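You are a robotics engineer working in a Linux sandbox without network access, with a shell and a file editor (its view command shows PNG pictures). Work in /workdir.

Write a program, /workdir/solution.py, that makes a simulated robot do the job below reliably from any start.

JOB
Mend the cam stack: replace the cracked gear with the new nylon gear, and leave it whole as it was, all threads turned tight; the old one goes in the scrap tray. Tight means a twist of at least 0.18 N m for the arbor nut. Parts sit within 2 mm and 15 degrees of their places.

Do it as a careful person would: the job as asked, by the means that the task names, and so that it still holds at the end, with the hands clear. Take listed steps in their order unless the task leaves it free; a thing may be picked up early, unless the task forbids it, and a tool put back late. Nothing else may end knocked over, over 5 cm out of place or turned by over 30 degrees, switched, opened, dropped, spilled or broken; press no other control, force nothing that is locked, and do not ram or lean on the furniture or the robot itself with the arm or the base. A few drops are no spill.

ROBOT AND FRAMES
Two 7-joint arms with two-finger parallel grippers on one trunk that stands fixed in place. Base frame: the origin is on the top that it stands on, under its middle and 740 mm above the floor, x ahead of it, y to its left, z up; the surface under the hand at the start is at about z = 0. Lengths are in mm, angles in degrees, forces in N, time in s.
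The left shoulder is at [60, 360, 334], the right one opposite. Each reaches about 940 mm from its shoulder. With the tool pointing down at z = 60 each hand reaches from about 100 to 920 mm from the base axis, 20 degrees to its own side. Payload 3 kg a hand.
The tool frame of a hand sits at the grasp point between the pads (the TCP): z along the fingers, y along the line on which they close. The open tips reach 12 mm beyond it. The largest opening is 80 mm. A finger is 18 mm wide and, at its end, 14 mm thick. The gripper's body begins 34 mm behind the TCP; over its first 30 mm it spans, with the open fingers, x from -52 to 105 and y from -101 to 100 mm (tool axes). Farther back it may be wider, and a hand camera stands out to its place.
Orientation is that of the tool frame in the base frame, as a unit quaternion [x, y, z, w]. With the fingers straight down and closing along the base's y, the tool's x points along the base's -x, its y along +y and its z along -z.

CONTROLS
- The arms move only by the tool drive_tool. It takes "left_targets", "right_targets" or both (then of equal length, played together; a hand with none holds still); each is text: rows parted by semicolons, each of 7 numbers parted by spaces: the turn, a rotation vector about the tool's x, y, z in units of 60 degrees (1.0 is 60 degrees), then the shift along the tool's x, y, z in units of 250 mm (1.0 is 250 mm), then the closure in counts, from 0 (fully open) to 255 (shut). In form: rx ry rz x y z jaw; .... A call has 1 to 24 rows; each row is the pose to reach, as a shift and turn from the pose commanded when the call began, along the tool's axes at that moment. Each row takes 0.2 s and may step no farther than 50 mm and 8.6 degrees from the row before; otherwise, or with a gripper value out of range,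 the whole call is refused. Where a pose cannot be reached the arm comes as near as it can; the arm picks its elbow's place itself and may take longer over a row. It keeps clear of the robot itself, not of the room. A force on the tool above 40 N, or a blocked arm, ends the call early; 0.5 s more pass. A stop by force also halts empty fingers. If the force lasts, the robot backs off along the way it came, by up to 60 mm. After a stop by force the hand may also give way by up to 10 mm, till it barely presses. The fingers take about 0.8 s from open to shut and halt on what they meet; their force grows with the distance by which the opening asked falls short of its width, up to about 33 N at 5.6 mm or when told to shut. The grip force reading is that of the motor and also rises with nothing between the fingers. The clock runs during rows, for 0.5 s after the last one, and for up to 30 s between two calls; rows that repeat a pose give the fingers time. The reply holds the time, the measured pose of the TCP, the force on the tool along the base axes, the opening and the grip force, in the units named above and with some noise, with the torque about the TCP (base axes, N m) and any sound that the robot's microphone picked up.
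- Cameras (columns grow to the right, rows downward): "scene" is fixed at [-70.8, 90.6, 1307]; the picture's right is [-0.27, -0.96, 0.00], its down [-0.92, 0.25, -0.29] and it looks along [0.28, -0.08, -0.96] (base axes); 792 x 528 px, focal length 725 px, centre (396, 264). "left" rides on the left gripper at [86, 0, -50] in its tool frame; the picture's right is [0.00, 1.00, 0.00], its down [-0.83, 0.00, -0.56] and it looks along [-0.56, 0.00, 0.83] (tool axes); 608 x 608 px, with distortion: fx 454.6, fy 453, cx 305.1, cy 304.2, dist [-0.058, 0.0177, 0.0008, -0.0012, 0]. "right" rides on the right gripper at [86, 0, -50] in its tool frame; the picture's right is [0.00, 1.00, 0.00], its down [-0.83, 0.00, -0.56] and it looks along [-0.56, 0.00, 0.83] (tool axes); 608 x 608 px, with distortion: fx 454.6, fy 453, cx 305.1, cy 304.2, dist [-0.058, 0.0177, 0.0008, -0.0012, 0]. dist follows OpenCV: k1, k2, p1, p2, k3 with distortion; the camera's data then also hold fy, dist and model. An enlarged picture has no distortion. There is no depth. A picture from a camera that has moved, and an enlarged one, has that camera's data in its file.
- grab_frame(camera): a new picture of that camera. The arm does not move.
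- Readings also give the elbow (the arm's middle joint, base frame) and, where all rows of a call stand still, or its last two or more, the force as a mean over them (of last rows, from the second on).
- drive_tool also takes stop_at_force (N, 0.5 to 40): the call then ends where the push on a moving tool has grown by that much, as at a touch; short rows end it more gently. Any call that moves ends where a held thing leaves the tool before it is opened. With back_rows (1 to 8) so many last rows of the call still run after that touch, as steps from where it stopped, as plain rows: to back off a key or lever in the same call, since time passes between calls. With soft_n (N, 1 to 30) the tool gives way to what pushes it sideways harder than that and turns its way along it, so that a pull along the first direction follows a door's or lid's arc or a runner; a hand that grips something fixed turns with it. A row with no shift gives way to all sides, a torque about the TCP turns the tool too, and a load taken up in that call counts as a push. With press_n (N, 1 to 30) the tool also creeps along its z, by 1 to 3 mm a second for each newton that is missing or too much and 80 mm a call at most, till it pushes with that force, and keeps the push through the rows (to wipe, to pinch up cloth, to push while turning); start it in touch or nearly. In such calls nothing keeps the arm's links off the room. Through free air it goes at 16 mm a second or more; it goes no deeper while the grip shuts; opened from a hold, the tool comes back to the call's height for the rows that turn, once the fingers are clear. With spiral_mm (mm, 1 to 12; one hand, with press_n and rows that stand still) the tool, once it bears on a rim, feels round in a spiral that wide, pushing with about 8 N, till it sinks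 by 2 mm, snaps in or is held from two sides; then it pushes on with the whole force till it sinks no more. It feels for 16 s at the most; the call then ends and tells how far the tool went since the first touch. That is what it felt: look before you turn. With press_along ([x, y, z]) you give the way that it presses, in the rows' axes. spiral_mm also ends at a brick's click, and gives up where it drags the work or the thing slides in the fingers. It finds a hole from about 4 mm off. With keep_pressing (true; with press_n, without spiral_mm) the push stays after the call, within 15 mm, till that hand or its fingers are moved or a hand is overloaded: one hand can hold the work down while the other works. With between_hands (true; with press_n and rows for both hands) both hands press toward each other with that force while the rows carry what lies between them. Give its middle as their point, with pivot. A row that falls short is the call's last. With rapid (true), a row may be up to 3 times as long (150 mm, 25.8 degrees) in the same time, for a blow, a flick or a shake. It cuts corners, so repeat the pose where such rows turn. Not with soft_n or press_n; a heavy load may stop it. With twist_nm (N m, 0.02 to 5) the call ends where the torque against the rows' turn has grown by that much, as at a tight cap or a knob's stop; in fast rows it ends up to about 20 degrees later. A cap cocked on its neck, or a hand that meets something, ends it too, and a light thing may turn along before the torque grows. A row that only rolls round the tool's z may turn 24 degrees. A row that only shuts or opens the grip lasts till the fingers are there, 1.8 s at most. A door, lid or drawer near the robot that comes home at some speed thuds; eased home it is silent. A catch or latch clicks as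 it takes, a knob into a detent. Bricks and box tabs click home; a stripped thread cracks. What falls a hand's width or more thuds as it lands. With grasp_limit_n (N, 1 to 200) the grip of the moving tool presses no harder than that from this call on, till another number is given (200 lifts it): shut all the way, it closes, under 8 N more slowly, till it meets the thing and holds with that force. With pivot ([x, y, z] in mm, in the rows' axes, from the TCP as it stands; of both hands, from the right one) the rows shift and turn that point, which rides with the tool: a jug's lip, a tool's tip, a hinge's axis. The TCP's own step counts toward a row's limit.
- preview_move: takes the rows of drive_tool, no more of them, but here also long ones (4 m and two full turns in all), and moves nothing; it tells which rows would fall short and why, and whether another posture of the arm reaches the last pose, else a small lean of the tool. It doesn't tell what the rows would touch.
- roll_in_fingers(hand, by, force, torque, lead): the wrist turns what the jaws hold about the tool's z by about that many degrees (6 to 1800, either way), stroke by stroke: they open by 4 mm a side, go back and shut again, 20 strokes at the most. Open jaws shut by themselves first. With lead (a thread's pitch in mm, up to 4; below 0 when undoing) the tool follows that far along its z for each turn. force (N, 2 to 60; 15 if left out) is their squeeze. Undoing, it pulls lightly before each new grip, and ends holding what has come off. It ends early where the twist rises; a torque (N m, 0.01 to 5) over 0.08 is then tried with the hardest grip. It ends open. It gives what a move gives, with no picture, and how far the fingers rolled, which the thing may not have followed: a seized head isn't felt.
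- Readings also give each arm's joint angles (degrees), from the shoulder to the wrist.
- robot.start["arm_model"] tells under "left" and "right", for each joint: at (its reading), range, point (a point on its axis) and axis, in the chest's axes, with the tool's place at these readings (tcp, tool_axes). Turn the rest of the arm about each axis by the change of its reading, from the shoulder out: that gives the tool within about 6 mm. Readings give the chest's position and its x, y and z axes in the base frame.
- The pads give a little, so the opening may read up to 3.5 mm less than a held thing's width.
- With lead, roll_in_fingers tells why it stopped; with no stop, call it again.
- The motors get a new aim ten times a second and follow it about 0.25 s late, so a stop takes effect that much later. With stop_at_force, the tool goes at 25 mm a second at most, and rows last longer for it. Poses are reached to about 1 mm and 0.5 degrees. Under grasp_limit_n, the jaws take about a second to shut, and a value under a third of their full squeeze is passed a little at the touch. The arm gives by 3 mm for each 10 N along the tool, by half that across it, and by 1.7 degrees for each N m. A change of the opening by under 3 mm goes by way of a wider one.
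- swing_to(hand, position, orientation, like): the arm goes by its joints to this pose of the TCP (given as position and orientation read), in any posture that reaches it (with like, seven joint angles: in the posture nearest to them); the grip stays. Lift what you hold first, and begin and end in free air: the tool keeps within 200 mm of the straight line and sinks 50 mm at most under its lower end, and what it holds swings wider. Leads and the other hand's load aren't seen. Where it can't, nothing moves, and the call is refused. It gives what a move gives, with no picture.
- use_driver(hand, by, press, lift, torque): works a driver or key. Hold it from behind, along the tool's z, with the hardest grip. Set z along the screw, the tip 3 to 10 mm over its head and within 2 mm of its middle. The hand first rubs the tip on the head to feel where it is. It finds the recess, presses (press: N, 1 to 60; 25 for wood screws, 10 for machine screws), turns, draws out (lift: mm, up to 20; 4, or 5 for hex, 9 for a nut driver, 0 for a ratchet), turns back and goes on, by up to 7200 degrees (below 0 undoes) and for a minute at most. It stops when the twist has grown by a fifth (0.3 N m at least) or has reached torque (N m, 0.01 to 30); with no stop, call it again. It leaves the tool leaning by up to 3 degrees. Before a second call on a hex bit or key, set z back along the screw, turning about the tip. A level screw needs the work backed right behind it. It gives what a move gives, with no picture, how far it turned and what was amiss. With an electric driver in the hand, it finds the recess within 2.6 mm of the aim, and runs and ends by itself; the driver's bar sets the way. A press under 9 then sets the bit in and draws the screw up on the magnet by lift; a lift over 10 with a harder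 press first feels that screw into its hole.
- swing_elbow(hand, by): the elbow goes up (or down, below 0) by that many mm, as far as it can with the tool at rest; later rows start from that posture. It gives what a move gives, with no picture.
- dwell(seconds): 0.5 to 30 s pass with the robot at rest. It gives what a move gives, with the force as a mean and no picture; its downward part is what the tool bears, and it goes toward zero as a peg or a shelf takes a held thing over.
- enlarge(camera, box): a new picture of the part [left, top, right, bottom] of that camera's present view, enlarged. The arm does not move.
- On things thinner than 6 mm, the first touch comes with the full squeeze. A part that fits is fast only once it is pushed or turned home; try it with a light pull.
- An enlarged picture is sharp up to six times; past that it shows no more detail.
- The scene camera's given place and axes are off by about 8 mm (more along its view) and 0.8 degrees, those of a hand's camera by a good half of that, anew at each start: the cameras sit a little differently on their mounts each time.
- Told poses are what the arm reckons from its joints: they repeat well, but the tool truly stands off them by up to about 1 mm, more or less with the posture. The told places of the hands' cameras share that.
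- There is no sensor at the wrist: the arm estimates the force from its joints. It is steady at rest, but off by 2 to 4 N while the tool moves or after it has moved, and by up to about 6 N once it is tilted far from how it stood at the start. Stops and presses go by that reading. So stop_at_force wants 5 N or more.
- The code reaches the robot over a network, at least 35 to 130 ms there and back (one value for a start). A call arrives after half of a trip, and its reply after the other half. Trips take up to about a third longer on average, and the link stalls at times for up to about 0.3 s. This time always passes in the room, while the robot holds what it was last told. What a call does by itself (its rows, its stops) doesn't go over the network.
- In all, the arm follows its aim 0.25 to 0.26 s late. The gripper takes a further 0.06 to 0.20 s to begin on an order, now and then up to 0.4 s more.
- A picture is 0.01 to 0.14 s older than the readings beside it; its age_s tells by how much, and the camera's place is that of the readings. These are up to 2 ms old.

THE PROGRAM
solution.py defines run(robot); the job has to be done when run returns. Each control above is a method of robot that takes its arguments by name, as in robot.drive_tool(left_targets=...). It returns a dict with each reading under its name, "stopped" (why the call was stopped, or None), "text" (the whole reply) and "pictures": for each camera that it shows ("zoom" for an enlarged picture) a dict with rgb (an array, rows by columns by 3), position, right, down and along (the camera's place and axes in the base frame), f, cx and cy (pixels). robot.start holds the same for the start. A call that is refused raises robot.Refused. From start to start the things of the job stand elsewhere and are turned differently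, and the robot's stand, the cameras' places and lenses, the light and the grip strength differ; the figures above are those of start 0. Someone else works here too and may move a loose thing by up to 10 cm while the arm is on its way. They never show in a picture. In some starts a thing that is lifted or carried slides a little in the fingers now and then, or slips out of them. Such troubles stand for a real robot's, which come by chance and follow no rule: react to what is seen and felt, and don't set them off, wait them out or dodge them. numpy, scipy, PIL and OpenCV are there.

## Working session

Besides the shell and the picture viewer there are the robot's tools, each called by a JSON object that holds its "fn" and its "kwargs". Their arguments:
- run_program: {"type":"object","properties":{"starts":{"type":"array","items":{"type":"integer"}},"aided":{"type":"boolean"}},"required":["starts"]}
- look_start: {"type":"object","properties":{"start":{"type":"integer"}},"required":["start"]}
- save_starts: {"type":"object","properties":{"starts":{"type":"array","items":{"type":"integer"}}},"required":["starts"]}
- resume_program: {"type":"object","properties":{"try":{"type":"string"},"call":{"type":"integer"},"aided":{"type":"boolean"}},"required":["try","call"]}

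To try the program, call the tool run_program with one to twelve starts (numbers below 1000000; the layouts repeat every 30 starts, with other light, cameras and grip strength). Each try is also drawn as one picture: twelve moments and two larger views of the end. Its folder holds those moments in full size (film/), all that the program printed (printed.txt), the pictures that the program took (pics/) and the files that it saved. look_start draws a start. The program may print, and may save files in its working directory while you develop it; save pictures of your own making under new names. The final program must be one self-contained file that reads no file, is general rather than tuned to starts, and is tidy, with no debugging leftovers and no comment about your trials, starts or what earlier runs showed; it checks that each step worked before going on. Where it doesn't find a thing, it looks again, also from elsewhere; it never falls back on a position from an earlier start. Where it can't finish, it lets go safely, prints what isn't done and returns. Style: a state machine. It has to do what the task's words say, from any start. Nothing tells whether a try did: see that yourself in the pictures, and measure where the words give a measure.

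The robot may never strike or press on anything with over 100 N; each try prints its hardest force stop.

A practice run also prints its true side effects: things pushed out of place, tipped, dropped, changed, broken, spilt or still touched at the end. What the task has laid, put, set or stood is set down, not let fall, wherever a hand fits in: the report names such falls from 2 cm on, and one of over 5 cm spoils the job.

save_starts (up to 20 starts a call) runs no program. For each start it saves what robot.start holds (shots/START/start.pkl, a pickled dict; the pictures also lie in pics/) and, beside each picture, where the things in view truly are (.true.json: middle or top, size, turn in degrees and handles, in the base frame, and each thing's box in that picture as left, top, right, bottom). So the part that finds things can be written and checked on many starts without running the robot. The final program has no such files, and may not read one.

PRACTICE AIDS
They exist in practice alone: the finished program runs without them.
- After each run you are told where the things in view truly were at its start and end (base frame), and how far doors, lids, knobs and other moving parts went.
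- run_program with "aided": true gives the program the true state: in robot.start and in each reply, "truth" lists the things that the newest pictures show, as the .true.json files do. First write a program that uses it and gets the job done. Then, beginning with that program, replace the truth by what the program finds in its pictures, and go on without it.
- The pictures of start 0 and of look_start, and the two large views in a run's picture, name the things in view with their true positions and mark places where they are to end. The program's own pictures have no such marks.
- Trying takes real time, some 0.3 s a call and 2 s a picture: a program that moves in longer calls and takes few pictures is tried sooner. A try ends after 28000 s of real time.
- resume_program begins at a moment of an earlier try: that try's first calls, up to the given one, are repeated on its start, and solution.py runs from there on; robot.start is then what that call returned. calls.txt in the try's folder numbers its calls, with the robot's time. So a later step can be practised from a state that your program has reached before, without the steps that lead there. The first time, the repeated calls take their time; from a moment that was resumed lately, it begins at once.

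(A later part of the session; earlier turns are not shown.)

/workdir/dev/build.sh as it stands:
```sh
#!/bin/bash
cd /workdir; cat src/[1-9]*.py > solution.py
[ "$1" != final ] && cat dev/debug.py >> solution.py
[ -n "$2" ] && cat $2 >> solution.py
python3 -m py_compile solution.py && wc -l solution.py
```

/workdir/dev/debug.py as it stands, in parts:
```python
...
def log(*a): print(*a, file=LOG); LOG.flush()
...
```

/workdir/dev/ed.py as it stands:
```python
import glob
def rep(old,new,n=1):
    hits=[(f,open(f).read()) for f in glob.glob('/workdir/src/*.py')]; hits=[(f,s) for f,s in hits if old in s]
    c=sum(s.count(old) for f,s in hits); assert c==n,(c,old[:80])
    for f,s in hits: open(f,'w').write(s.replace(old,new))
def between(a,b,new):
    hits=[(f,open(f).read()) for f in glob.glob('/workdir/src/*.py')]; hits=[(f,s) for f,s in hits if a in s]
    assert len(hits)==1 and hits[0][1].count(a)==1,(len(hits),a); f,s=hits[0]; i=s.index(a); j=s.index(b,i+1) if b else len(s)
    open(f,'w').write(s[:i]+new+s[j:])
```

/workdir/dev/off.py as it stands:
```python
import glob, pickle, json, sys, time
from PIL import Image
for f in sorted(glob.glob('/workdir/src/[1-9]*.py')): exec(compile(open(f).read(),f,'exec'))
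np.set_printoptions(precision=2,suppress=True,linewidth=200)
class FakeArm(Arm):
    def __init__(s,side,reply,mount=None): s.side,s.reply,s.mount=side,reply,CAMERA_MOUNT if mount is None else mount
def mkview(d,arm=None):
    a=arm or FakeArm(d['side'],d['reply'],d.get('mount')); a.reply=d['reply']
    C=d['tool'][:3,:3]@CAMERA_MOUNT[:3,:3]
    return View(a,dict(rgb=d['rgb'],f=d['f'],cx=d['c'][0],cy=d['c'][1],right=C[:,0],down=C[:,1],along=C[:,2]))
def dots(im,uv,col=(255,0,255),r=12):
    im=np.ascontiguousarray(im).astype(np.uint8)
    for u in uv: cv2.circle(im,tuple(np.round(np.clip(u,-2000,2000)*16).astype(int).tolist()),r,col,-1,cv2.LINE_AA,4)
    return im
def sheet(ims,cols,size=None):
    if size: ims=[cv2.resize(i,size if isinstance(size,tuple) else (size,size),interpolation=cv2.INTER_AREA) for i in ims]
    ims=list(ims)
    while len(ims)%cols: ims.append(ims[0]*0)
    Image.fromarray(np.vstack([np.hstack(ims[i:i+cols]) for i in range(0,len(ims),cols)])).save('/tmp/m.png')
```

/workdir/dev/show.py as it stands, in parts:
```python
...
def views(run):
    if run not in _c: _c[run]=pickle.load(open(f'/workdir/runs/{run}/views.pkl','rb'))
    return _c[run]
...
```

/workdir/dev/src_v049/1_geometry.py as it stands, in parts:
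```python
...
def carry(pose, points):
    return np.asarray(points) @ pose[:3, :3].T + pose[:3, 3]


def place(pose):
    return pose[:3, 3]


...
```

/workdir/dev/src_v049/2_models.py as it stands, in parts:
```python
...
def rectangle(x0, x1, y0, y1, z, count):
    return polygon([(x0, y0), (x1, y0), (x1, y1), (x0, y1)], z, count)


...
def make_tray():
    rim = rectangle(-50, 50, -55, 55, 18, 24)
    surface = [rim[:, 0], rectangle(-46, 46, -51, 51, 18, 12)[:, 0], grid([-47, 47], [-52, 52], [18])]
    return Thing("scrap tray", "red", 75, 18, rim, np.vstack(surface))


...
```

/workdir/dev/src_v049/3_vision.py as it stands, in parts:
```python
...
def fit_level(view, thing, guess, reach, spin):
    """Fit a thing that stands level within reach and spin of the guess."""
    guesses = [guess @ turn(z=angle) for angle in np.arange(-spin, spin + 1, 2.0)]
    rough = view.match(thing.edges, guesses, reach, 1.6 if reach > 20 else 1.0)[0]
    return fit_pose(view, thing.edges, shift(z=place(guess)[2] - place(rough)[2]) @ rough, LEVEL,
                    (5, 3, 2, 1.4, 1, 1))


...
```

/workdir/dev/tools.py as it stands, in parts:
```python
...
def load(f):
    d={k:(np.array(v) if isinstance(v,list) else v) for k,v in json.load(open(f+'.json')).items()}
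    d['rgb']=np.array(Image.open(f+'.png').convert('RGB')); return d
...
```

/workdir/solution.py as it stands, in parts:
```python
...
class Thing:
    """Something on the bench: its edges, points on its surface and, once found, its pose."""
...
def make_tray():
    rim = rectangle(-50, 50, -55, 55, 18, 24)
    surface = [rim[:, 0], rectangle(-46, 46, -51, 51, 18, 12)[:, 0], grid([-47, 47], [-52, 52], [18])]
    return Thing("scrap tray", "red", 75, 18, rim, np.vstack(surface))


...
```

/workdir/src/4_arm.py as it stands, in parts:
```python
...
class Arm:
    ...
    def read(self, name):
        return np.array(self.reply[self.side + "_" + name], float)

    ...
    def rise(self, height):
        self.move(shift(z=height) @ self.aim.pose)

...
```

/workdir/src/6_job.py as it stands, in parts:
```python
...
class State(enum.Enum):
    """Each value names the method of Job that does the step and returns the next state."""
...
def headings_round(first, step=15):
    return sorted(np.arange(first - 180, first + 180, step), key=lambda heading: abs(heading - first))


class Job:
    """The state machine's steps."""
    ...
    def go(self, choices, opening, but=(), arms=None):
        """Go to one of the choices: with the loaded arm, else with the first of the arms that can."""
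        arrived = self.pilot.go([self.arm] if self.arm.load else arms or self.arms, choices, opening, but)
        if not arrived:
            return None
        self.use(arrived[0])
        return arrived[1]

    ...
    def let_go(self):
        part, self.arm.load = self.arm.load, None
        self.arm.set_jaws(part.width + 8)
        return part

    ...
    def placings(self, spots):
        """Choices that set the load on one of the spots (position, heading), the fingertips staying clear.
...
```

{"fn": "resume_program", "kwargs": {"try": "049_start74", "call": 264}}

```text
start 74: the program ran to its end; ended at 775 s after 61 calls; force stops 0; side effects: cams nut is still touched; cams nut was dropped, not set down; picture: runs/050_start74/film.png
truly, at the start (base frame, mm): nylon gear middle [190.0, -44.0, 19.0], turned 117.0 degrees; pattern cam middle [320.0, 70.0, 56.0], turned -90.0 degrees; pattern cam middle [320.0, 70.0, 67.0], turned -90.0 degrees; pattern cam middle [320.0, 70.0, 78.0], turned -90.0 degrees; pattern cam middle [320.0, 70.0, 89.0], turned -90.0 degrees; arbor nut middle [320.0, 70.0, 102.0], turned -90.0 degrees; cracked gear middle [320.0, 70.0, 42.0], turned -90.0 degrees; cams scrap top [395.0, -105.0, 15.0], turned -90.0 degrees; scrap tray middle [395.0, -105.0, 20.0], turned -90.0 degrees; cam stack leaflet middle [615.0, 70.0, 133.0], turned -90.0 degrees; cam arbor holder middle [320.0, 70.0, 59.0], turned -90.0 degrees; cam stack job board middle [345.0, 70.0, 6.0], turned -90.0 degrees
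truly, at the end (base frame, mm): nylon gear middle [189.0, -44.0, 18.0], turned 118.0 degrees; pattern cam middle [319.0, 70.0, 57.0], turned -90.0 degrees; pattern cam middle [319.0, 70.0, 68.0], turned -90.0 degrees; pattern cam middle [319.0, 70.0, 79.0], turned -90.0 degrees; pattern cam middle [319.0, 70.0, 90.0], turned -90.0 degrees; arbor nut middle [425.0, -205.0, 53.0], turned -22.0 degrees; cracked gear middle [319.0, 70.0, 42.0], turned -90.0 degrees; cams scrap top [395.0, -105.0, 15.0], turned -90.0 degrees; scrap tray middle [395.0, -105.0, 20.0], turned -90.0 degrees; cam stack job board middle [345.0, 70.0, 6.0], turned -90.0 degrees; cam arbor holder middle [319.0, 70.0, 59.0], turned -90.0 degrees; cam stack leaflet middle [615.0, 70.0, 133.0], turned -90.0 degrees
cpu 39
```

```bash
cd /workdir && sed -n '/== clear_away/,$p' runs/050_start74/log.txt | cut -c1-190 | head -40
```

```text
== clear_away None t 688.2
    drive r t703.7  [411.4, -80.3, 58.6] h-92.6 s0.2 F [0.6, 0.9, -1.0] Tz 0.16 w 0.0 q [53, 18, -12, 146, 13, 17, -59]  
    drive r t704.8  [412.3, -84.2, 53.8] h-94.9 s0.0 F [1.5, 0.2, -0.9] Tz 0.09 w 0.0 q [53, 19, -12, 146, 14, 16, -57]  
    drive r t708.4 {'stop': 6} [412.4, -83.8, 41.9] h-94.9 s0.0 F [0.7, 0.7, 0.4] Tz 0.24 w 0.0 q [52, 21, -11, 145, 16, 15, -58] stopped in row 15 (right hand): the force on the tool change
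    drive r t711.3 {'pres': 5} [393.4, -105.6, 42.0] h-94.9 s0.1 F [1.9, 3.0, 4.7] Tz 0.23 w 0.0 q [51, 18, -10, 151, 16, 12, -59]  
    drive r t712.9  [392.3, -105.9, 94.3] h-94.9 s0.0 F [0.9, 0.4, -1.5] Tz 0.06 w 0.0 q [55, 8, -16, 153, 7, 20, -53]  
    drive r t717.2  [392.2, -104.8, 156.9] h-29.8 s19.9 F [1.2, 0.5, -1.7] Tz -0.02 w 79.9 q [56, -4, -17, 154, -43, 29, -73]  
  v12 fit_level scrap tray 0.78 (394.5 -102.7 11.0 y0.1 t0.0) 0.0s
  v13 fit_part arbor nut 0.73 (394.7 -105.8 13.9 y0.0 t0.0) 0.6s
== clear_away None t 717.2
    drive r t720.9  [394.0, -105.6, 85.2] h-19.7 s39.9 F [0.7, 0.6, -1.3] Tz 0.1 w 42.9 q [62, 11, -18, 150, -90, 32, -30]  
  v14 fit_part arbor nut 0.94 (395.3 -106.3 14.4 y0.0 t0.0) 0.1s
    drive r t722.0  [394.8, -106.4, 49.3] h-19.9 s39.9 F [1.1, -0.2, -1.4] Tz 0.13 w 42.9 q [61, 19, -17, 147, -96, 30, -23]  
    drive r t723.5 {'stop': 8} [394.7, -105.7, 34.0] h-19.9 s39.9 F [1.0, 0.6, -0.9] Tz 0.04 w 42.9 q [61, 22, -17, 146, -98, 30, -20]  
    drive r t724.5 {'stop': 8} [394.8, -105.7, 31.4] h-19.9 s39.9 F [0.8, 0.6, -1.0] Tz 0.06 w 42.9 q [61, 22, -17, 145, -98, 30, -19]  
    drive r t725.7  [394.8, -105.8, 31.3] h-19.9 s39.9 F [0.8, 0.4, -1.0] Tz 0.06 w 27.3 q [61, 22, -17, 145, -98, 30, -19]  
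    drive r t727.6 {'stop': 9} [394.9, -106.0, 66.2] h-19.9 s39.9 F [1.0, 1.6, -2.6] Tz 0.07 w 27.3 q [61, 15, -17, 148, -94, 31, -26]  
  v15 fit_part arbor nut 0.85 (395.7 -106.3 49.5 y0.1 t0.0) 0.1s
  grip True [-0.8  -0.02 16.66] h0.0 s39.9 roll 0.0
== park arbor nut t 727.6
    drive r t752.4  [410.4, -160.9, 95.5] h-162.9 s0.1 F [0.6, 0.2, -1.3] Tz 0.2 w 27.1 q [46, 6, -16, 156, 5, 19, 9]  
    drive r t756.7  [423.2, -207.0, 82.9] h75.2 s39.9 F [0.8, 0.7, -0.8] Tz 0.29 w 27.1 q [38, 9, -20, 155, 101, 36, 28]  
    drive r t758.3  [423.4, -206.5, 49.7] h75.2 s39.9 F [0.4, 0.3, -0.7] Tz 0.19 w 27.1 q [37, 16, -20, 152, 107, 39, 22]  
    drive r t760.0 {'stop': 7} [423.6, -206.4, 32.3] h74.7 s39.9 F [0.6, 0.9, -0.3] Tz 0.2 w 27.1 q [39, 20, -21, 151, 110, 42, 19]  
    drive r t761.8 {'stop': 7} [423.9, -206.2, 27.5] h74.7 s39.9 F [0.8, 1.0, -0.5] Tz 0.2 w 27.1 q [39, 21, -21, 150, 111, 42, 18]  
    drive r t763.0  [423.9, -206.2, 27.5] h74.7 s39.9 F [0.7, 0.8, 0.1] Tz 0.2 w 35.2 q [39, 21, -21, 150, 111, 42, 18]  
    drive r t764.5  [423.6, -206.7, 82.7] h74.7 s39.9 F [0.7, 1.1, -0.7] Tz 0.08 w 35.2 q [39, 9, -22, 155, 102, 36, 28]  
  v16 fit_part arbor nut 0.72 (424.2 -206.1 7.8 y75.0 t0.0) 0.6s
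== fetch
    drive r t766.9  [424.2, -206.1, 82.6] h74.7 s39.9 F [0.9, 1.0, -0.2] Tz 0.16 w 43.1 q [39, 9, -22, 154, 102, 36, 28]  
  v17 fit_part arbor nut 0.74 (424.1 -206.2 8.0 y75.0 t0.0) 0.6s
    drive r t768.6  [424.3, -206.4, 47.3] h74.7 s39.9 F [1.3, 1.2, 0.0] Tz 0.24 w 43.1 q [38, 17, -21, 152, 108, 40, 21]  
    drive r t770.2 {'stop': 8} [423.5, -206.5, 30.4] h74.6 s39.9 F [1.7, 0.8, 0.2] Tz 0.22 w 43.1 q [38, 20, -20, 150, 110, 41, 19]  
    drive r t771.1 {'stop': 8} [423.9, -206.1, 27.8] h74.6 s39.9 F [1.9, 1.0, 0.5] Tz 0.23 w 43.1 q [38, 21, -20, 150, 110, 42, 18]  
    drive r t772.5  [423.9, -206.1, 27.7] h74.8 s40.1 F [1.8, 0.2, 3.0] Tz 0.25 w 27.3 q [38, 21, -20, 150, 110, 42, 19]  
    drive r t774.5 {'stop': 9} [424.1, -206.0, 62.3] h74.8 s40.1 F [1.0, -0.1, -0.3] Tz 0.22 w 27.3 q [38, 14, -21, 153, 105, 39, 24]  
  v18 fit_part arbor nut 0.76 (424.3 -205.1 45.3 y75.0 t0.1) 0.6s
  grip True [-0.95 -0.05 16.99] h-0.0 s40.1 roll -0.3
```

```bash
cd /workdir && cat > dev/x_tray.py <<'E'

_park = Job.park
DONE = []
def park(s):
    part, arm, b = s.arm.load, s.arm, s.bench
    if part in b.cams and part not in DONE and len(DONE) < 3:
        DONE.append(part)
        sx, sy = [(1, 1), (-1, -1), (-1, 1)][len(DONE) - 1]
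        spot = carry(b.tray.pose, [18 * sx, 22 * sy, 22])
        poses = s.go([[t] for _, t in s.placings([(spot, h) for h in headings_round(0)])], part.width + 8, but=[b.tray])
        if poses:
            print('TEST DROP', part.name); log('!! TEST DROP', part.name)
            s.let_go(); arm.rise(50); part.pose = None
            return State.CHOOSE
    return _park(s)
Job.park = park
E
dev/build.sh debug dev/x_tray.py
```

```text
1950 solution.py
```

{"fn": "run_program", "kwargs": {"starts": [61,68,74]}}

```text
start 61: the program ran to its end; ended at 1251 s after 551 calls; force stops 0; side effects: none; picture: runs/051_start61/film.png
truly, at the start (base frame, mm): nylon gear middle [273.0, -148.0, 20.0], turned -54.0 degrees; pattern cam middle [320.0, 70.0, 56.0], turned -90.0 degrees; pattern cam middle [320.0, 70.0, 67.0], turned -90.0 degrees; pattern cam middle [320.0, 70.0, 78.0], turned -90.0 degrees; pattern cam middle [320.0, 70.0, 89.0], turned -90.0 degrees; arbor nut middle [320.0, 70.0, 102.0], turned -90.0 degrees; cracked gear middle [320.0, 70.0, 42.0], turned -90.0 degrees; cams scrap top [395.0, -105.0, 15.0], turned -90.0 degrees; cam stack leaflet middle [619.0, 5.0, 133.0], turned -90.0 degrees; cam arbor holder middle [320.0, 70.0, 59.0], turned -90.0 degrees; cam stack job board middle [345.0, 70.0, 6.0], turned -90.0 degrees; scrap tray middle [395.0, -105.0, 20.0], turned -90.0 degrees
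truly, at the end (base frame, mm): nylon gear middle [320.0, 70.0, 42.0], turned -90.0 degrees; pattern cam middle [320.0, 70.0, 56.0], turned -91.0 degrees; pattern cam middle [320.0, 70.0, 67.0], turned -90.0 degrees; pattern cam middle [320.0, 70.0, 78.0], turned -91.0 degrees; pattern cam middle [319.0, 70.0, 89.0], turned -91.0 degrees; arbor nut middle [320.0, 70.0, 102.0], turned -159.0 degrees; cracked gear middle [395.0, -105.0, 24.0], turned -90.0 degrees; cams scrap top [395.0, -105.0, 15.0], turned -90.0 degrees
TEST DROP black cam
TEST DROP green cam
TEST DROP blue cam
Done: the stack stands on the nylon gear, its nut is tight, and the cracked gear is in the tray.
cpu 119

start 68: the program ran to its end; ended at 1188 s after 532 calls; force stops 0; side effects: none; picture: runs/051_start68/film.png
truly, at the start (base frame, mm): nylon gear middle [149.0, -39.0, 20.0], turned 48.0 degrees; pattern cam middle [270.0, 120.0, 56.0], turned -90.0 degrees; pattern cam middle [270.0, 120.0, 67.0], turned -90.0 degrees; pattern cam middle [270.0, 120.0, 78.0], turned -90.0 degrees; pattern cam middle [270.0, 120.0, 89.0], turned -90.0 degrees; arbor nut middle [270.0, 120.0, 102.0], turned -90.0 degrees; cracked gear middle [270.0, 120.0, 42.0], turned -90.0 degrees; cams scrap top [277.0, -74.0, 15.0], turned -33.0 degrees; cam stack leaflet middle [570.0, 140.0, 133.0], turned -89.0 degrees; scrap tray middle [277.0, -74.0, 20.0], turned -33.0 degrees
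truly, at the end (base frame, mm): nylon gear middle [270.0, 120.0, 42.0], turned -90.0 degrees; pattern cam middle [269.0, 120.0, 56.0], turned -90.0 degrees; pattern cam middle [269.0, 120.0, 67.0], turned -91.0 degrees; pattern cam middle [269.0, 120.0, 78.0], turned -91.0 degrees; pattern cam middle [269.0, 120.0, 89.0], turned -91.0 degrees; arbor nut middle [270.0, 120.0, 102.0], turned 124.0 degrees; cracked gear middle [275.0, -74.0, 24.0], turned -90.0 degrees; cams scrap top [277.0, -74.0, 15.0], turned -33.0 degrees
TEST DROP black cam
TEST DROP green cam
TEST DROP blue cam
Done: the stack stands on the nylon gear, its nut is tight, and the cracked gear is in the tray.
cpu 116

start 74: the program ran to its end; ended at 1222 s after 552 calls; force stops 0; side effects: none; picture: runs/051_start74/film.png
truly, at the start (base frame, mm): nylon gear middle [190.0, -44.0, 19.0], turned 117.0 degrees; pattern cam middle [320.0, 70.0, 56.0], turned -90.0 degrees; pattern cam middle [320.0, 70.0, 67.0], turned -90.0 degrees; pattern cam middle [320.0, 70.0, 78.0], turned -90.0 degrees; pattern cam middle [320.0, 70.0, 89.0], turned -90.0 degrees; arbor nut middle [320.0, 70.0, 102.0], turned -90.0 degrees; cracked gear middle [320.0, 70.0, 42.0], turned -90.0 degrees; cams scrap top [395.0, -105.0, 15.0], turned -90.0 degrees; scrap tray middle [395.0, -105.0, 20.0], turned -90.0 degrees; cam stack leaflet middle [615.0, 70.0, 133.0], turned -90.0 degrees; cam arbor holder middle [320.0, 70.0, 59.0], turned -90.0 degrees; cam stack job board middle [345.0, 70.0, 6.0], turned -90.0 degrees
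truly, at the end (base frame, mm): nylon gear middle [320.0, 70.0, 42.0], turned -90.0 degrees; pattern cam middle [320.0, 70.0, 56.0], turned -90.0 degrees; pattern cam middle [320.0, 70.0, 67.0], turned -91.0 degrees; pattern cam middle [320.0, 70.0, 78.0], turned -91.0 degrees; pattern cam middle [320.0, 70.0, 89.0], turned -91.0 degrees; arbor nut middle [320.0, 70.0, 102.0], turned -158.0 degrees; cracked gear middle [395.0, -104.0, 24.0], turned -90.0 degrees; cams scrap top [395.0, -105.0, 15.0], turned -90.0 degrees
TEST DROP black cam
TEST DROP green cam
Setback: the green cam is not where it was
TEST DROP blue cam
Done: the stack stands on the nylon gear, its nut is tight, and the cracked gear is in the tray.
cpu 139
```

```bash
cd /workdir && for s in 61 68 74; do grep -c "'pres': 5" runs/051_start$s/log.txt; done; grep -n "TEST DROP\|Setback\|== recover" runs/051_start74/log.txt; n=$(grep -n "== recover" runs/051_start74/log.txt | head -1 | cut -d: -f1); sed -n "$((n-14)),$((n+22))p" runs/051_start74/log.txt | cut -c1-170; grep "scrap tray\|fit_part cracked" runs/051_start68/log.txt | tail -8
```

```text
3
3
4
90:!! TEST DROP black cam
147:!! TEST DROP green cam
168:!! clear_away Setback the green cam is not where it was
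169:== recover None t 448.8
226:!! TEST DROP blue cam
    drive r t418.1  [369.5, -170.1, 340.1] h-20.0 s14.2 F [0.5, -0.8, -1.6] Tz 0.09 w 79.9 q [54, -40, -16, 155, -26, 60, -107]  
  v29 fit_part green cam 0.97 (411.7 -79.5 13.7 y-0.8 t0.3) 0.4s
    swing r t419.8 {'by': 200} [369.6, -170.0, 340.1] h-20.0 s14.2 F [0.3, -0.8, -1.4] Tz 0.07 w 79.9 q [42, -38, -5, 155, -18, 57, -113]  ['right hand out of reach, appr
    drive r t422.5  [411.5, -79.7, 159.5] h-0.2 s20.0 F [-0.4, -1.0, -0.1] Tz 0.1 w 79.9 q [37, -1, -1, 153, -47, 16, -100]  
  v30 fit_part green cam 0.98 (412.1 -79.8 14.9 y-0.7 t0.1) 0.4s
== clear_away None t 422.5
    drive r t436.2  [412.5, -79.6, 54.2] h-64.9 s0.3 F [0.9, -0.7, -0.9] Tz 0.22 w 0.0 q [32, 18, 6, 146, -6, 16, -72]  
    drive r t441.0 {'stop': 6} [413.0, -79.0, 38.0] h-64.8 s0.3 F [0.7, 0.4, 1.6] Tz 0.25 w 0.0 q [32, 21, 5, 145, -7, 14, -72] stopped in row 21 (right hand): the force 
    drive r t443.9 {'pres': 5} [395.9, -101.1, 38.2] h-64.8 s0.3 F [3.1, 2.0, 4.7] Tz 0.13 w 0.0 q [31, 19, 5, 150, -7, 11, -72]  
    drive r t445.5  [395.1, -102.2, 91.5] h-64.9 s0.2 F [1.1, -1.3, -0.6] Tz 0.02 w 0.0 q [28, 9, 9, 152, -4, 19, -75]  
    drive r t448.8  [394.2, -101.3, 156.3] h-30.1 s20.0 F [0.0, -0.4, -1.6] Tz 0.1 w 80.1 q [33, -3, 7, 153, -41, 29, -74]  
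  v31 fit_level scrap tray 0.78 (394.6 -102.4 11.3 y-180.0 t0.0) 0.0s
  v32 fit_part green cam 0.31 (403.8 -95.4 17.9 y87.7 t52.3) 1.2s
!! clear_away Setback the green cam is not where it was
== recover None t 448.8
    drive r t451.1  [394.2, -101.3, 156.2] h-30.1 s20.0 F [0.1, -0.5, -1.6] Tz 0.08 w 80.1 q [33, -3, 7, 153, -41, 29, -74]  
    drive r t452.5 {'stop': 15} [394.7, -101.6, 176.1] h-30.1 s20.0 F [0.2, -0.8, -1.5] Tz 0.02 w 80.1 q [34, -6, 7, 154, -37, 31, -78]  
== search None t 452.5
    drive r t455.2  [317.2, 70.2, 156.6] h0.1 s40.1 F [0.1, -0.2, -0.6] Tz 0.09 w 80.1 q [45, 9, 20, 140, -76, 40, -50]  
  v33 fit_level arbor holder 0.84 (318.3 70.1 10.4 y-0.0 t0.0) 0.0s
  v33 fit_part green cam 0.39 (325.4 67.8 88.6 y66.3 t17.7) 1.6s
  v33 on_arbor green cam 0.33 rise 2.53 (2.6 0.5 64.5 y25.0 t0.0)
    drive r t460.1  [370.1, -170.1, 339.8] h-19.9 s14.2 F [0.2, -0.1, -1.7] Tz 0.13 w 80.1 q [45, -39, -8, 155, -20, 57, -112]  
  v35 fit_part green cam 0.98 (369.7 -118.1 14.2 y-2.2 t0.4) 0.4s
    drive r t463.5  [369.6, -118.1, 160.1] h-60.1 s20.0 F [0.4, 0.5, -0.9] Tz 0.18 w 80.1 q [36, -5, 8, 153, -30, 41, -53]  
  v36 fit_part green cam 0.97 (370.4 -117.6 14.6 y-2.2 t0.3) 0.4s
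== clear_away None t 463.5
    drive r t478.8  [370.4, -117.9, 53.4] h-5.0 s0.2 F [0.6, 0.2, -1.3] Tz 0.23 w 0.0 q [20, 14, 14, 155, -17, 12, -125]  
    drive r t482.9 {'stop': 6} [370.6, -117.8, 38.2] h-5.2 s0.2 F [0.8, -0.2, -1.1] Tz 0.26 w 0.0 q [22, 17, 11, 154, -20, 9, -122] stopped in row 18 (right hand): the fo
    drive r t485.8 {'pres': 5} [394.5, -102.0, 38.1] h-5.2 s0.1 F [-1.6, -2.1, 5.0] Tz 0.32 w 0.0 q [22, 20, 12, 150, -19, 12, -123]  
    drive r t487.4  [394.2, -102.7, 91.2] h-5.2 s0.2 F [0.6, -0.2, -1.8] Tz 0.09 w 0.0 q [15, 10, 21, 152, -10, 20, -130]  
    drive r t490.5  [394.0, -102.0, 156.9] h-29.8 s20.3 F [0.0, -0.1, -1.8] Tz 0.19 w 80.1 q [23, -3, 16, 154, -41, 28, -74]  
  v37 fit_level scrap tray 0.77 (394.9 -102.4 11.5 y-179.9 t0.0) 0.0s
  v38 fit_part green cam 0.94 (392.3 -103.0 14.7 y-2.2 t0.3) 0.3s
== clear_away None t 490.5
    drive r t493.9  [391.9, -102.8, 86.3] h-2.2 s39.5 F [-0.8, -0.2, -1.0] Tz 0.1 w 62.0 q [24, 10, 16, 152, -114, 30, -30]  
  v39 fit_part green cam 0.97 (392.1 -103.0 14.8 y-2.2 t0.5) 0.3s
  v31 fit_level scrap tray 0.96 (277.2 -74.1 10.4 y-123.3 t0.0) 0.0s
  v42 fit_level scrap tray 0.96 (277.1 -74.0 10.3 y-123.3 t0.0) 0.0s
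  v51 fit_part cracked gear 0.83 (269.6 119.3 126.5 y-0.1 t0.2) 0.1s
  v52 fit_level scrap tray 0.88 (274.2 -73.9 10.3 y-123.3 t0.0) 0.0s
  v53 fit_part cracked gear 0.83 (277.2 -74.4 104.8 y-0.1 t0.2) 0.2s
  v54 fit_part cracked gear 0.77 (274.2 -73.9 14.8 y-0.1 t0.2) 0.3s
  v89 fit_level scrap tray 0.96 (277.1 -74.3 10.1 y-123.4 t0.0) 0.0s
  v90 fit_part cracked gear 0.80 (275.2 -73.6 15.0 y-0.2 t0.2) 0.2s
```

```bash
cd /workdir && cat dev/debug.py | head -70; python3 - <<'E'
import json,glob
f=sorted(glob.glob('/workdir/shots/0/pics/*scene*.true.json'))[0]
d=json.load(open(f))
for t in (d if isinstance(d,list) else d.get('things',d)):
    if 'scrap' in str(t): print(t)
E
```

```text
# ======== DEBUG (development only) ========
import pickle, time, traceback
np.set_printoptions(precision=2, suppress=True, linewidth=220)
LOG = open('log.txt', 'w'); VIEWS = []; CUR = {}
def log(*a): print(*a, file=LOG); LOG.flush()
def ps(T): return 'None' if T is None else '(%.1f %.1f %.1f y%.1f t%.1f)' % (*place(T), yaw(T), tilt(T))
class Spy:
    def __init__(s, r): s.r = r; s.start = r.start; s.Refused = r.Refused
    def __getattr__(s, n):
        f = getattr(s.r, n)
        def g(**k):
            try: o = f(**k)
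            except s.Refused as e: log('   REFUSED', n, e); raise
            if n == 'preview_move':
                if 'every row' not in o['text']: log('   preview', o['text'][:260].replace('\n', ' '))
            elif n != 'enlarge':
                sd = k.get('hand') or ('left' if 'left_targets' in k else 'right')
                ex = [l for l in o['text'].split('\n') if not l.startswith(('time_s', 'left', 'right_', 'right j', 'chest', 'stopped', 'truth'))]
                T = np.eye(4); T[:3, :3] = Rotation.from_quat(o[sd + '_orientation']).as_matrix()
                log('   ', n[:5], sd[0], 't%.1f' % o['time_s'], {a[:4]: b for a, b in k.items() if 'targets' not in a and a not in ('hand', 'like', 'orientation', 'position')} or '', o[sd + '_position'], 'h%.1f s%.1f' % (heading_of(T), 180 - tilt(T)), 'F', o[sd + '_force'], 'Tz', o[sd + '_wrist_torque'][2], 'w', o[sd + '_width'], 'q', [round(x) for x in o[sd + '_joint angles']], (o['stopped'] or '')[:200], ex or '')
            return o
        return g
_vi = View.__init__
def vi(s, arm, pic):
    _vi(s, arm, pic); s.n = len(VIEWS); s.fits = []
    VIEWS.append(dict(side=arm.side, reply={k: x for k, x in arm.reply.items() if k not in ('pictures', 'arm_model')}, png=cv2.imencode('.png', s.rgb.astype(np.uint8))[1], tool=s.tool, f=s.focal, c=s.centre, mount=arm.mount, fits=s.fits))
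View.__init__ = vi
def spy_fit(name):
    f = globals()[name]
    def g(view, thing, *a, **k):
        t = time.process_time(); CUR['d'] = CUR.get('d', 0) + 1
        try: r = f(view, thing, *a, **k)
        finally: CUR['d'] -= 1
        if not CUR['d']:
            view.fits.append((name, thing.name, a, k, r, np.packbits(view.hidden))); log('  v%d' % view.n, name, thing.name, '%.2f' % r[0], ps(r[1]), '%.1fs' % (time.process_time() - t))
        return r
    globals()[name] = g
for n in ('fit_part', 'fit_level', 'fit_nut_on_edge'): spy_fit(n)
_fp = fit_pose
def fit_pose(*a, **k): CUR['last'] = r = _fp(*a, **k); return r
_oa = Job.on_arbor
def oa(s, view, part, level):
    r = _oa(s, view, part, level); view.fits.append(('fit_face', part.name, (s.bench.seat(level),), {}, CUR['last'], np.packbits(view.hidden)))
    log('  v%d on_arbor' % view.n, part.name, '%.2f rise %.2f' % (r[0], r[1][2, 3]), ps(inv(s.bench.holder.pose) @ CUR['last'][1])); return r
Job.on_arbor = oa
def spy_state(n):
    f = getattr(Job, n)
    def g(s, *a, **k):
        CUR['job'] = s
        if n not in ('choose', 'proceed', 'sight_load', 'sight_top', 'take_nut'): log('==', n, s.arm.load and s.arm.load.name, 't', s.arm.reply['time_s'])
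        try: r = f(s, *a, **k)
        except (Setback, Stuck) as e: log('!!', n, type(e).__name__, e); raise
        if n == 'start': log('mount', step_to(CAMERA_MOUNT, s.arm.mount), ps(s.bench.holder.pose), ps(s.bench.board[0]), s.bench.board[1])
        if n == 'sight_load': g_ = inv(s.arm.hold); log('  grip', r, place(g_), 'h%.1f s%.1f' % (heading_of(g_), 180 - tilt(g_)), 'roll %.1f' % np.degrees(g_[2, 1]))
        if n == 'take_nut': log('  nut rise %.1f' % r)
        return r
    setattr(Job, n, g)
for n in [s.value for s in State if s.value] + ['sight_load', 'sight_top', 'take_nut']: spy_state(n)
_run = run
def run(robot):
    try: _run(Spy(robot))
    except Exception: log(traceback.format_exc()); raise
    finally: pickle.dump(VIEWS, open('views.pkl', 'wb')); print('cpu', round(time.process_time()))
def NUT(job):
    o = job.robot.r.grab_frame(camera=job.arm.side)
    log('  TRUTH', [(t['name'], t['yaw'], t['foot_top_z']) for t in o.get('truth', []) if 'arbor' in t['name']])
{'name': 'cams scrap', 'top': [345.0, -155.0, 15.0], 'size': [104.0, 94.0], 'yaw': -90.0}
{'name': 'scrap tray', 'centre': [345.0, -155.0, 20.0], 'size': [110.0, 100.0, 18.0], 'yaw': -90.0, 'tilt': 0, 'foot_top_z': [11.0, 29.0], 'box': [430, 188, 500, 251]}
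```

```bash
cd /workdir && ls shots | tr '\n' ' '; cat > /tmp/t.py <<'E'
exec(open('/workdir/dev/off.py').read())
import os,re
from multiprocessing import Pool
def truth(n):
    for k in (n,n%30,n%30+30):
        fs=glob.glob(f'/workdir/shots/{k}/pics/*.true.json')
        for f in fs:
            d=json.load(open(f))
            for t in (d if isinstance(d,list) else d.get('things',d)):
                if t['name']=='scrap tray': return np.array(t['centre'][:2])
models={'outer':rectangle(-50,50,-55,55,18,24),
 'both':np.vstack([rectangle(-50,50,-55,55,18,24),rectangle(-47,47,-52,52,18,24)]),
 'both12':np.vstack([rectangle(-50,50,-55,55,18,24),rectangle(-47,47,-52,52,18,10)]),
 'b475':np.vstack([rectangle(-50,50,-55,55,18,24),rectangle(-47.5,47.5,-52.5,52.5,18,12)])}
def one(d):
    n=int(d.split('start')[1]); T=truth(n); out=[]
    if T is None or not os.path.exists(d+'/views.pkl'): return out
    for i,v in enumerate(pickle.load(open(d+'/views.pkl','rb'))):
        for f in v['fits']:
            if f[0]=='fit_level' and f[1]=='scrap tray' and f[2][1]<20 and f[4][0]>0.45 and 'png' in v:
                v['rgb']=cv2.imdecode(v['png'],1); view=mkview(v); view.hidden=np.unpackbits(f[5]).reshape(view.hidden.shape)
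                row=[]
                for k,e in models.items():
                    t=make_tray(); t.edges=e; s,p=fit_level(view,t,*f[2]); row+=[s,norm(place(p)[:2]-T)]
                out.append((d[-12:],i,f[2][1],row))
    return out
R=sum(Pool(8).map(one,sorted(glob.glob('/workdir/runs/0[345]*')+glob.glob('/workdir/runs/029*'))),[])
for reach in (8,15):
    A=np.array([r[3] for r in R if r[2]==reach and r[3][1]<8]); print(reach,len(A))
    for j,k in enumerate(models): print(k,'score',np.percentile(A[:,2*j],[0,5,50]),'err',np.percentile(A[:,2*j+1],[50,80,90,97,100]))
E
python3 /tmp/t.py
```

```text
0 1 10 100 101 102 103 104 11 12 120 121 122 123 124 125 126 127 128 129 13 130 131 132 133 134 14 2 3 30 31 32 33 34 35 36 37 38 39 4 40 41 42 43 44 5 6 60 61 62 63 64 65 66 67 68 69 7 70 71 72 73 74 8 9 90 91 92 93 94 95 96 97 98 99 8 60
outer score [0.81 0.83 0.93] err [1.56 2.88 3.29 5.61 5.71]
both score [0.84 0.85 0.96] err [2.45 2.92 3.37 5.21 5.29]
both12 score [0.85 0.87 0.93] err [2.3  2.87 3.38 5.42 5.64]
b475 score [0.89 0.91 0.95] err [2.22 2.78 3.09 5.46 5.52]
15 84
outer score [0.75 0.77 0.92] err [1.52 2.4  2.66 2.88 3.6 ]
both score [0.88 0.91 0.95] err [0.59 0.93 1.58 2.25 2.88]
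both12 score [0.66 0.77 0.95] err [0.65 1.94 2.29 2.62 2.72]
b475 score [0.75 0.81 0.95] err [0.61 1.73 2.23 2.87 3.  ]
```

```bash
cd /workdir && sed -i "s/f\[2\]\[1\]<20 and f\[4\]\[0\]>0.45/f[2][1]>20/; s/for reach in (8,15):/for r in R:\n    if abs(r[3][1]-r[3][3])>2: print(r[:3],np.round(r[3][:4],2))\nfor reach in (70,):/" /tmp/t.py && python3 /tmp/t.py && python3 - <<'E'
exec(open('dev/ed.py').read())
rep('''    return Thing("scrap tray", "red", 75, 18, rim, np.vstack(surface))''','''    edges = [rim, rectangle(-47, 47, -52, 52, 18, 24)]
    return Thing("scrap tray", "red", 75, 18, np.vstack(edges), np.vstack(surface))''')
E
dev/build.sh final; awk 'length>120' solution.py; python3 -m pyflakes solution.py 2>&1 | head
```

```text
('/029_start63', 1, 70) [0.91 1.81 0.8  4.17]
('/029_start65', 1, 70) [0.95 1.55 0.91 4.62]
('/029_start71', 1, 70) [0.88 3.56 0.96 0.94]
('/030_start61', 1, 70) [0.9  5.16 0.94 2.42]
('/032_start65', 1, 70) [0.95 1.59 0.91 4.66]
('/034_start63', 1, 70) [0.8  4.22 0.93 1.85]
('/034_start65', 1, 70) [0.95 1.41 0.92 4.46]
('/041_start72', 1, 70) [0.93 4.4  0.83 6.69]
('/046_start61', 1, 70) [0.91 5.07 0.94 2.28]
('/046_start63', 1, 70) [0.91 1.81 0.8  4.17]
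('/046_start65', 1, 70) [0.95 1.61 0.91 4.66]
('/047_start62', 1, 70) [0.9  2.66 0.94 0.34]
('/048_start63', 1, 70) [0.82 4.21 0.93 1.77]
('/049_start69', 1, 70) [0.94 0.64 0.86 2.7 ]
('/049_start71', 1, 70) [0.88 3.37 0.96 0.87]
('/049_start72', 1, 70) [0.93 4.66 0.82 6.85]
70 60
outer score [0.8  0.82 0.93] err [2.09 3.61 4.42 4.82 5.16]
both score [0.8  0.83 0.94] err [2.14 3.11 4.55 5.15 6.85]
both12 score [0.85 0.91 0.94] err [2.06 2.44 4.58 4.73 6.94]
b475 score [0.82 0.86 0.93] err [2.05 4.08 4.56 5.39 6.94]
1867 solution.py
python3.13: No module named pyflakes
```

```bash
cd /workdir && cp -r src dev/src_v052 && cp solution.py dev/solution_v052.py && grep -c "TEST\|DEBUG\|pickle" solution.py
```

```text
0
```

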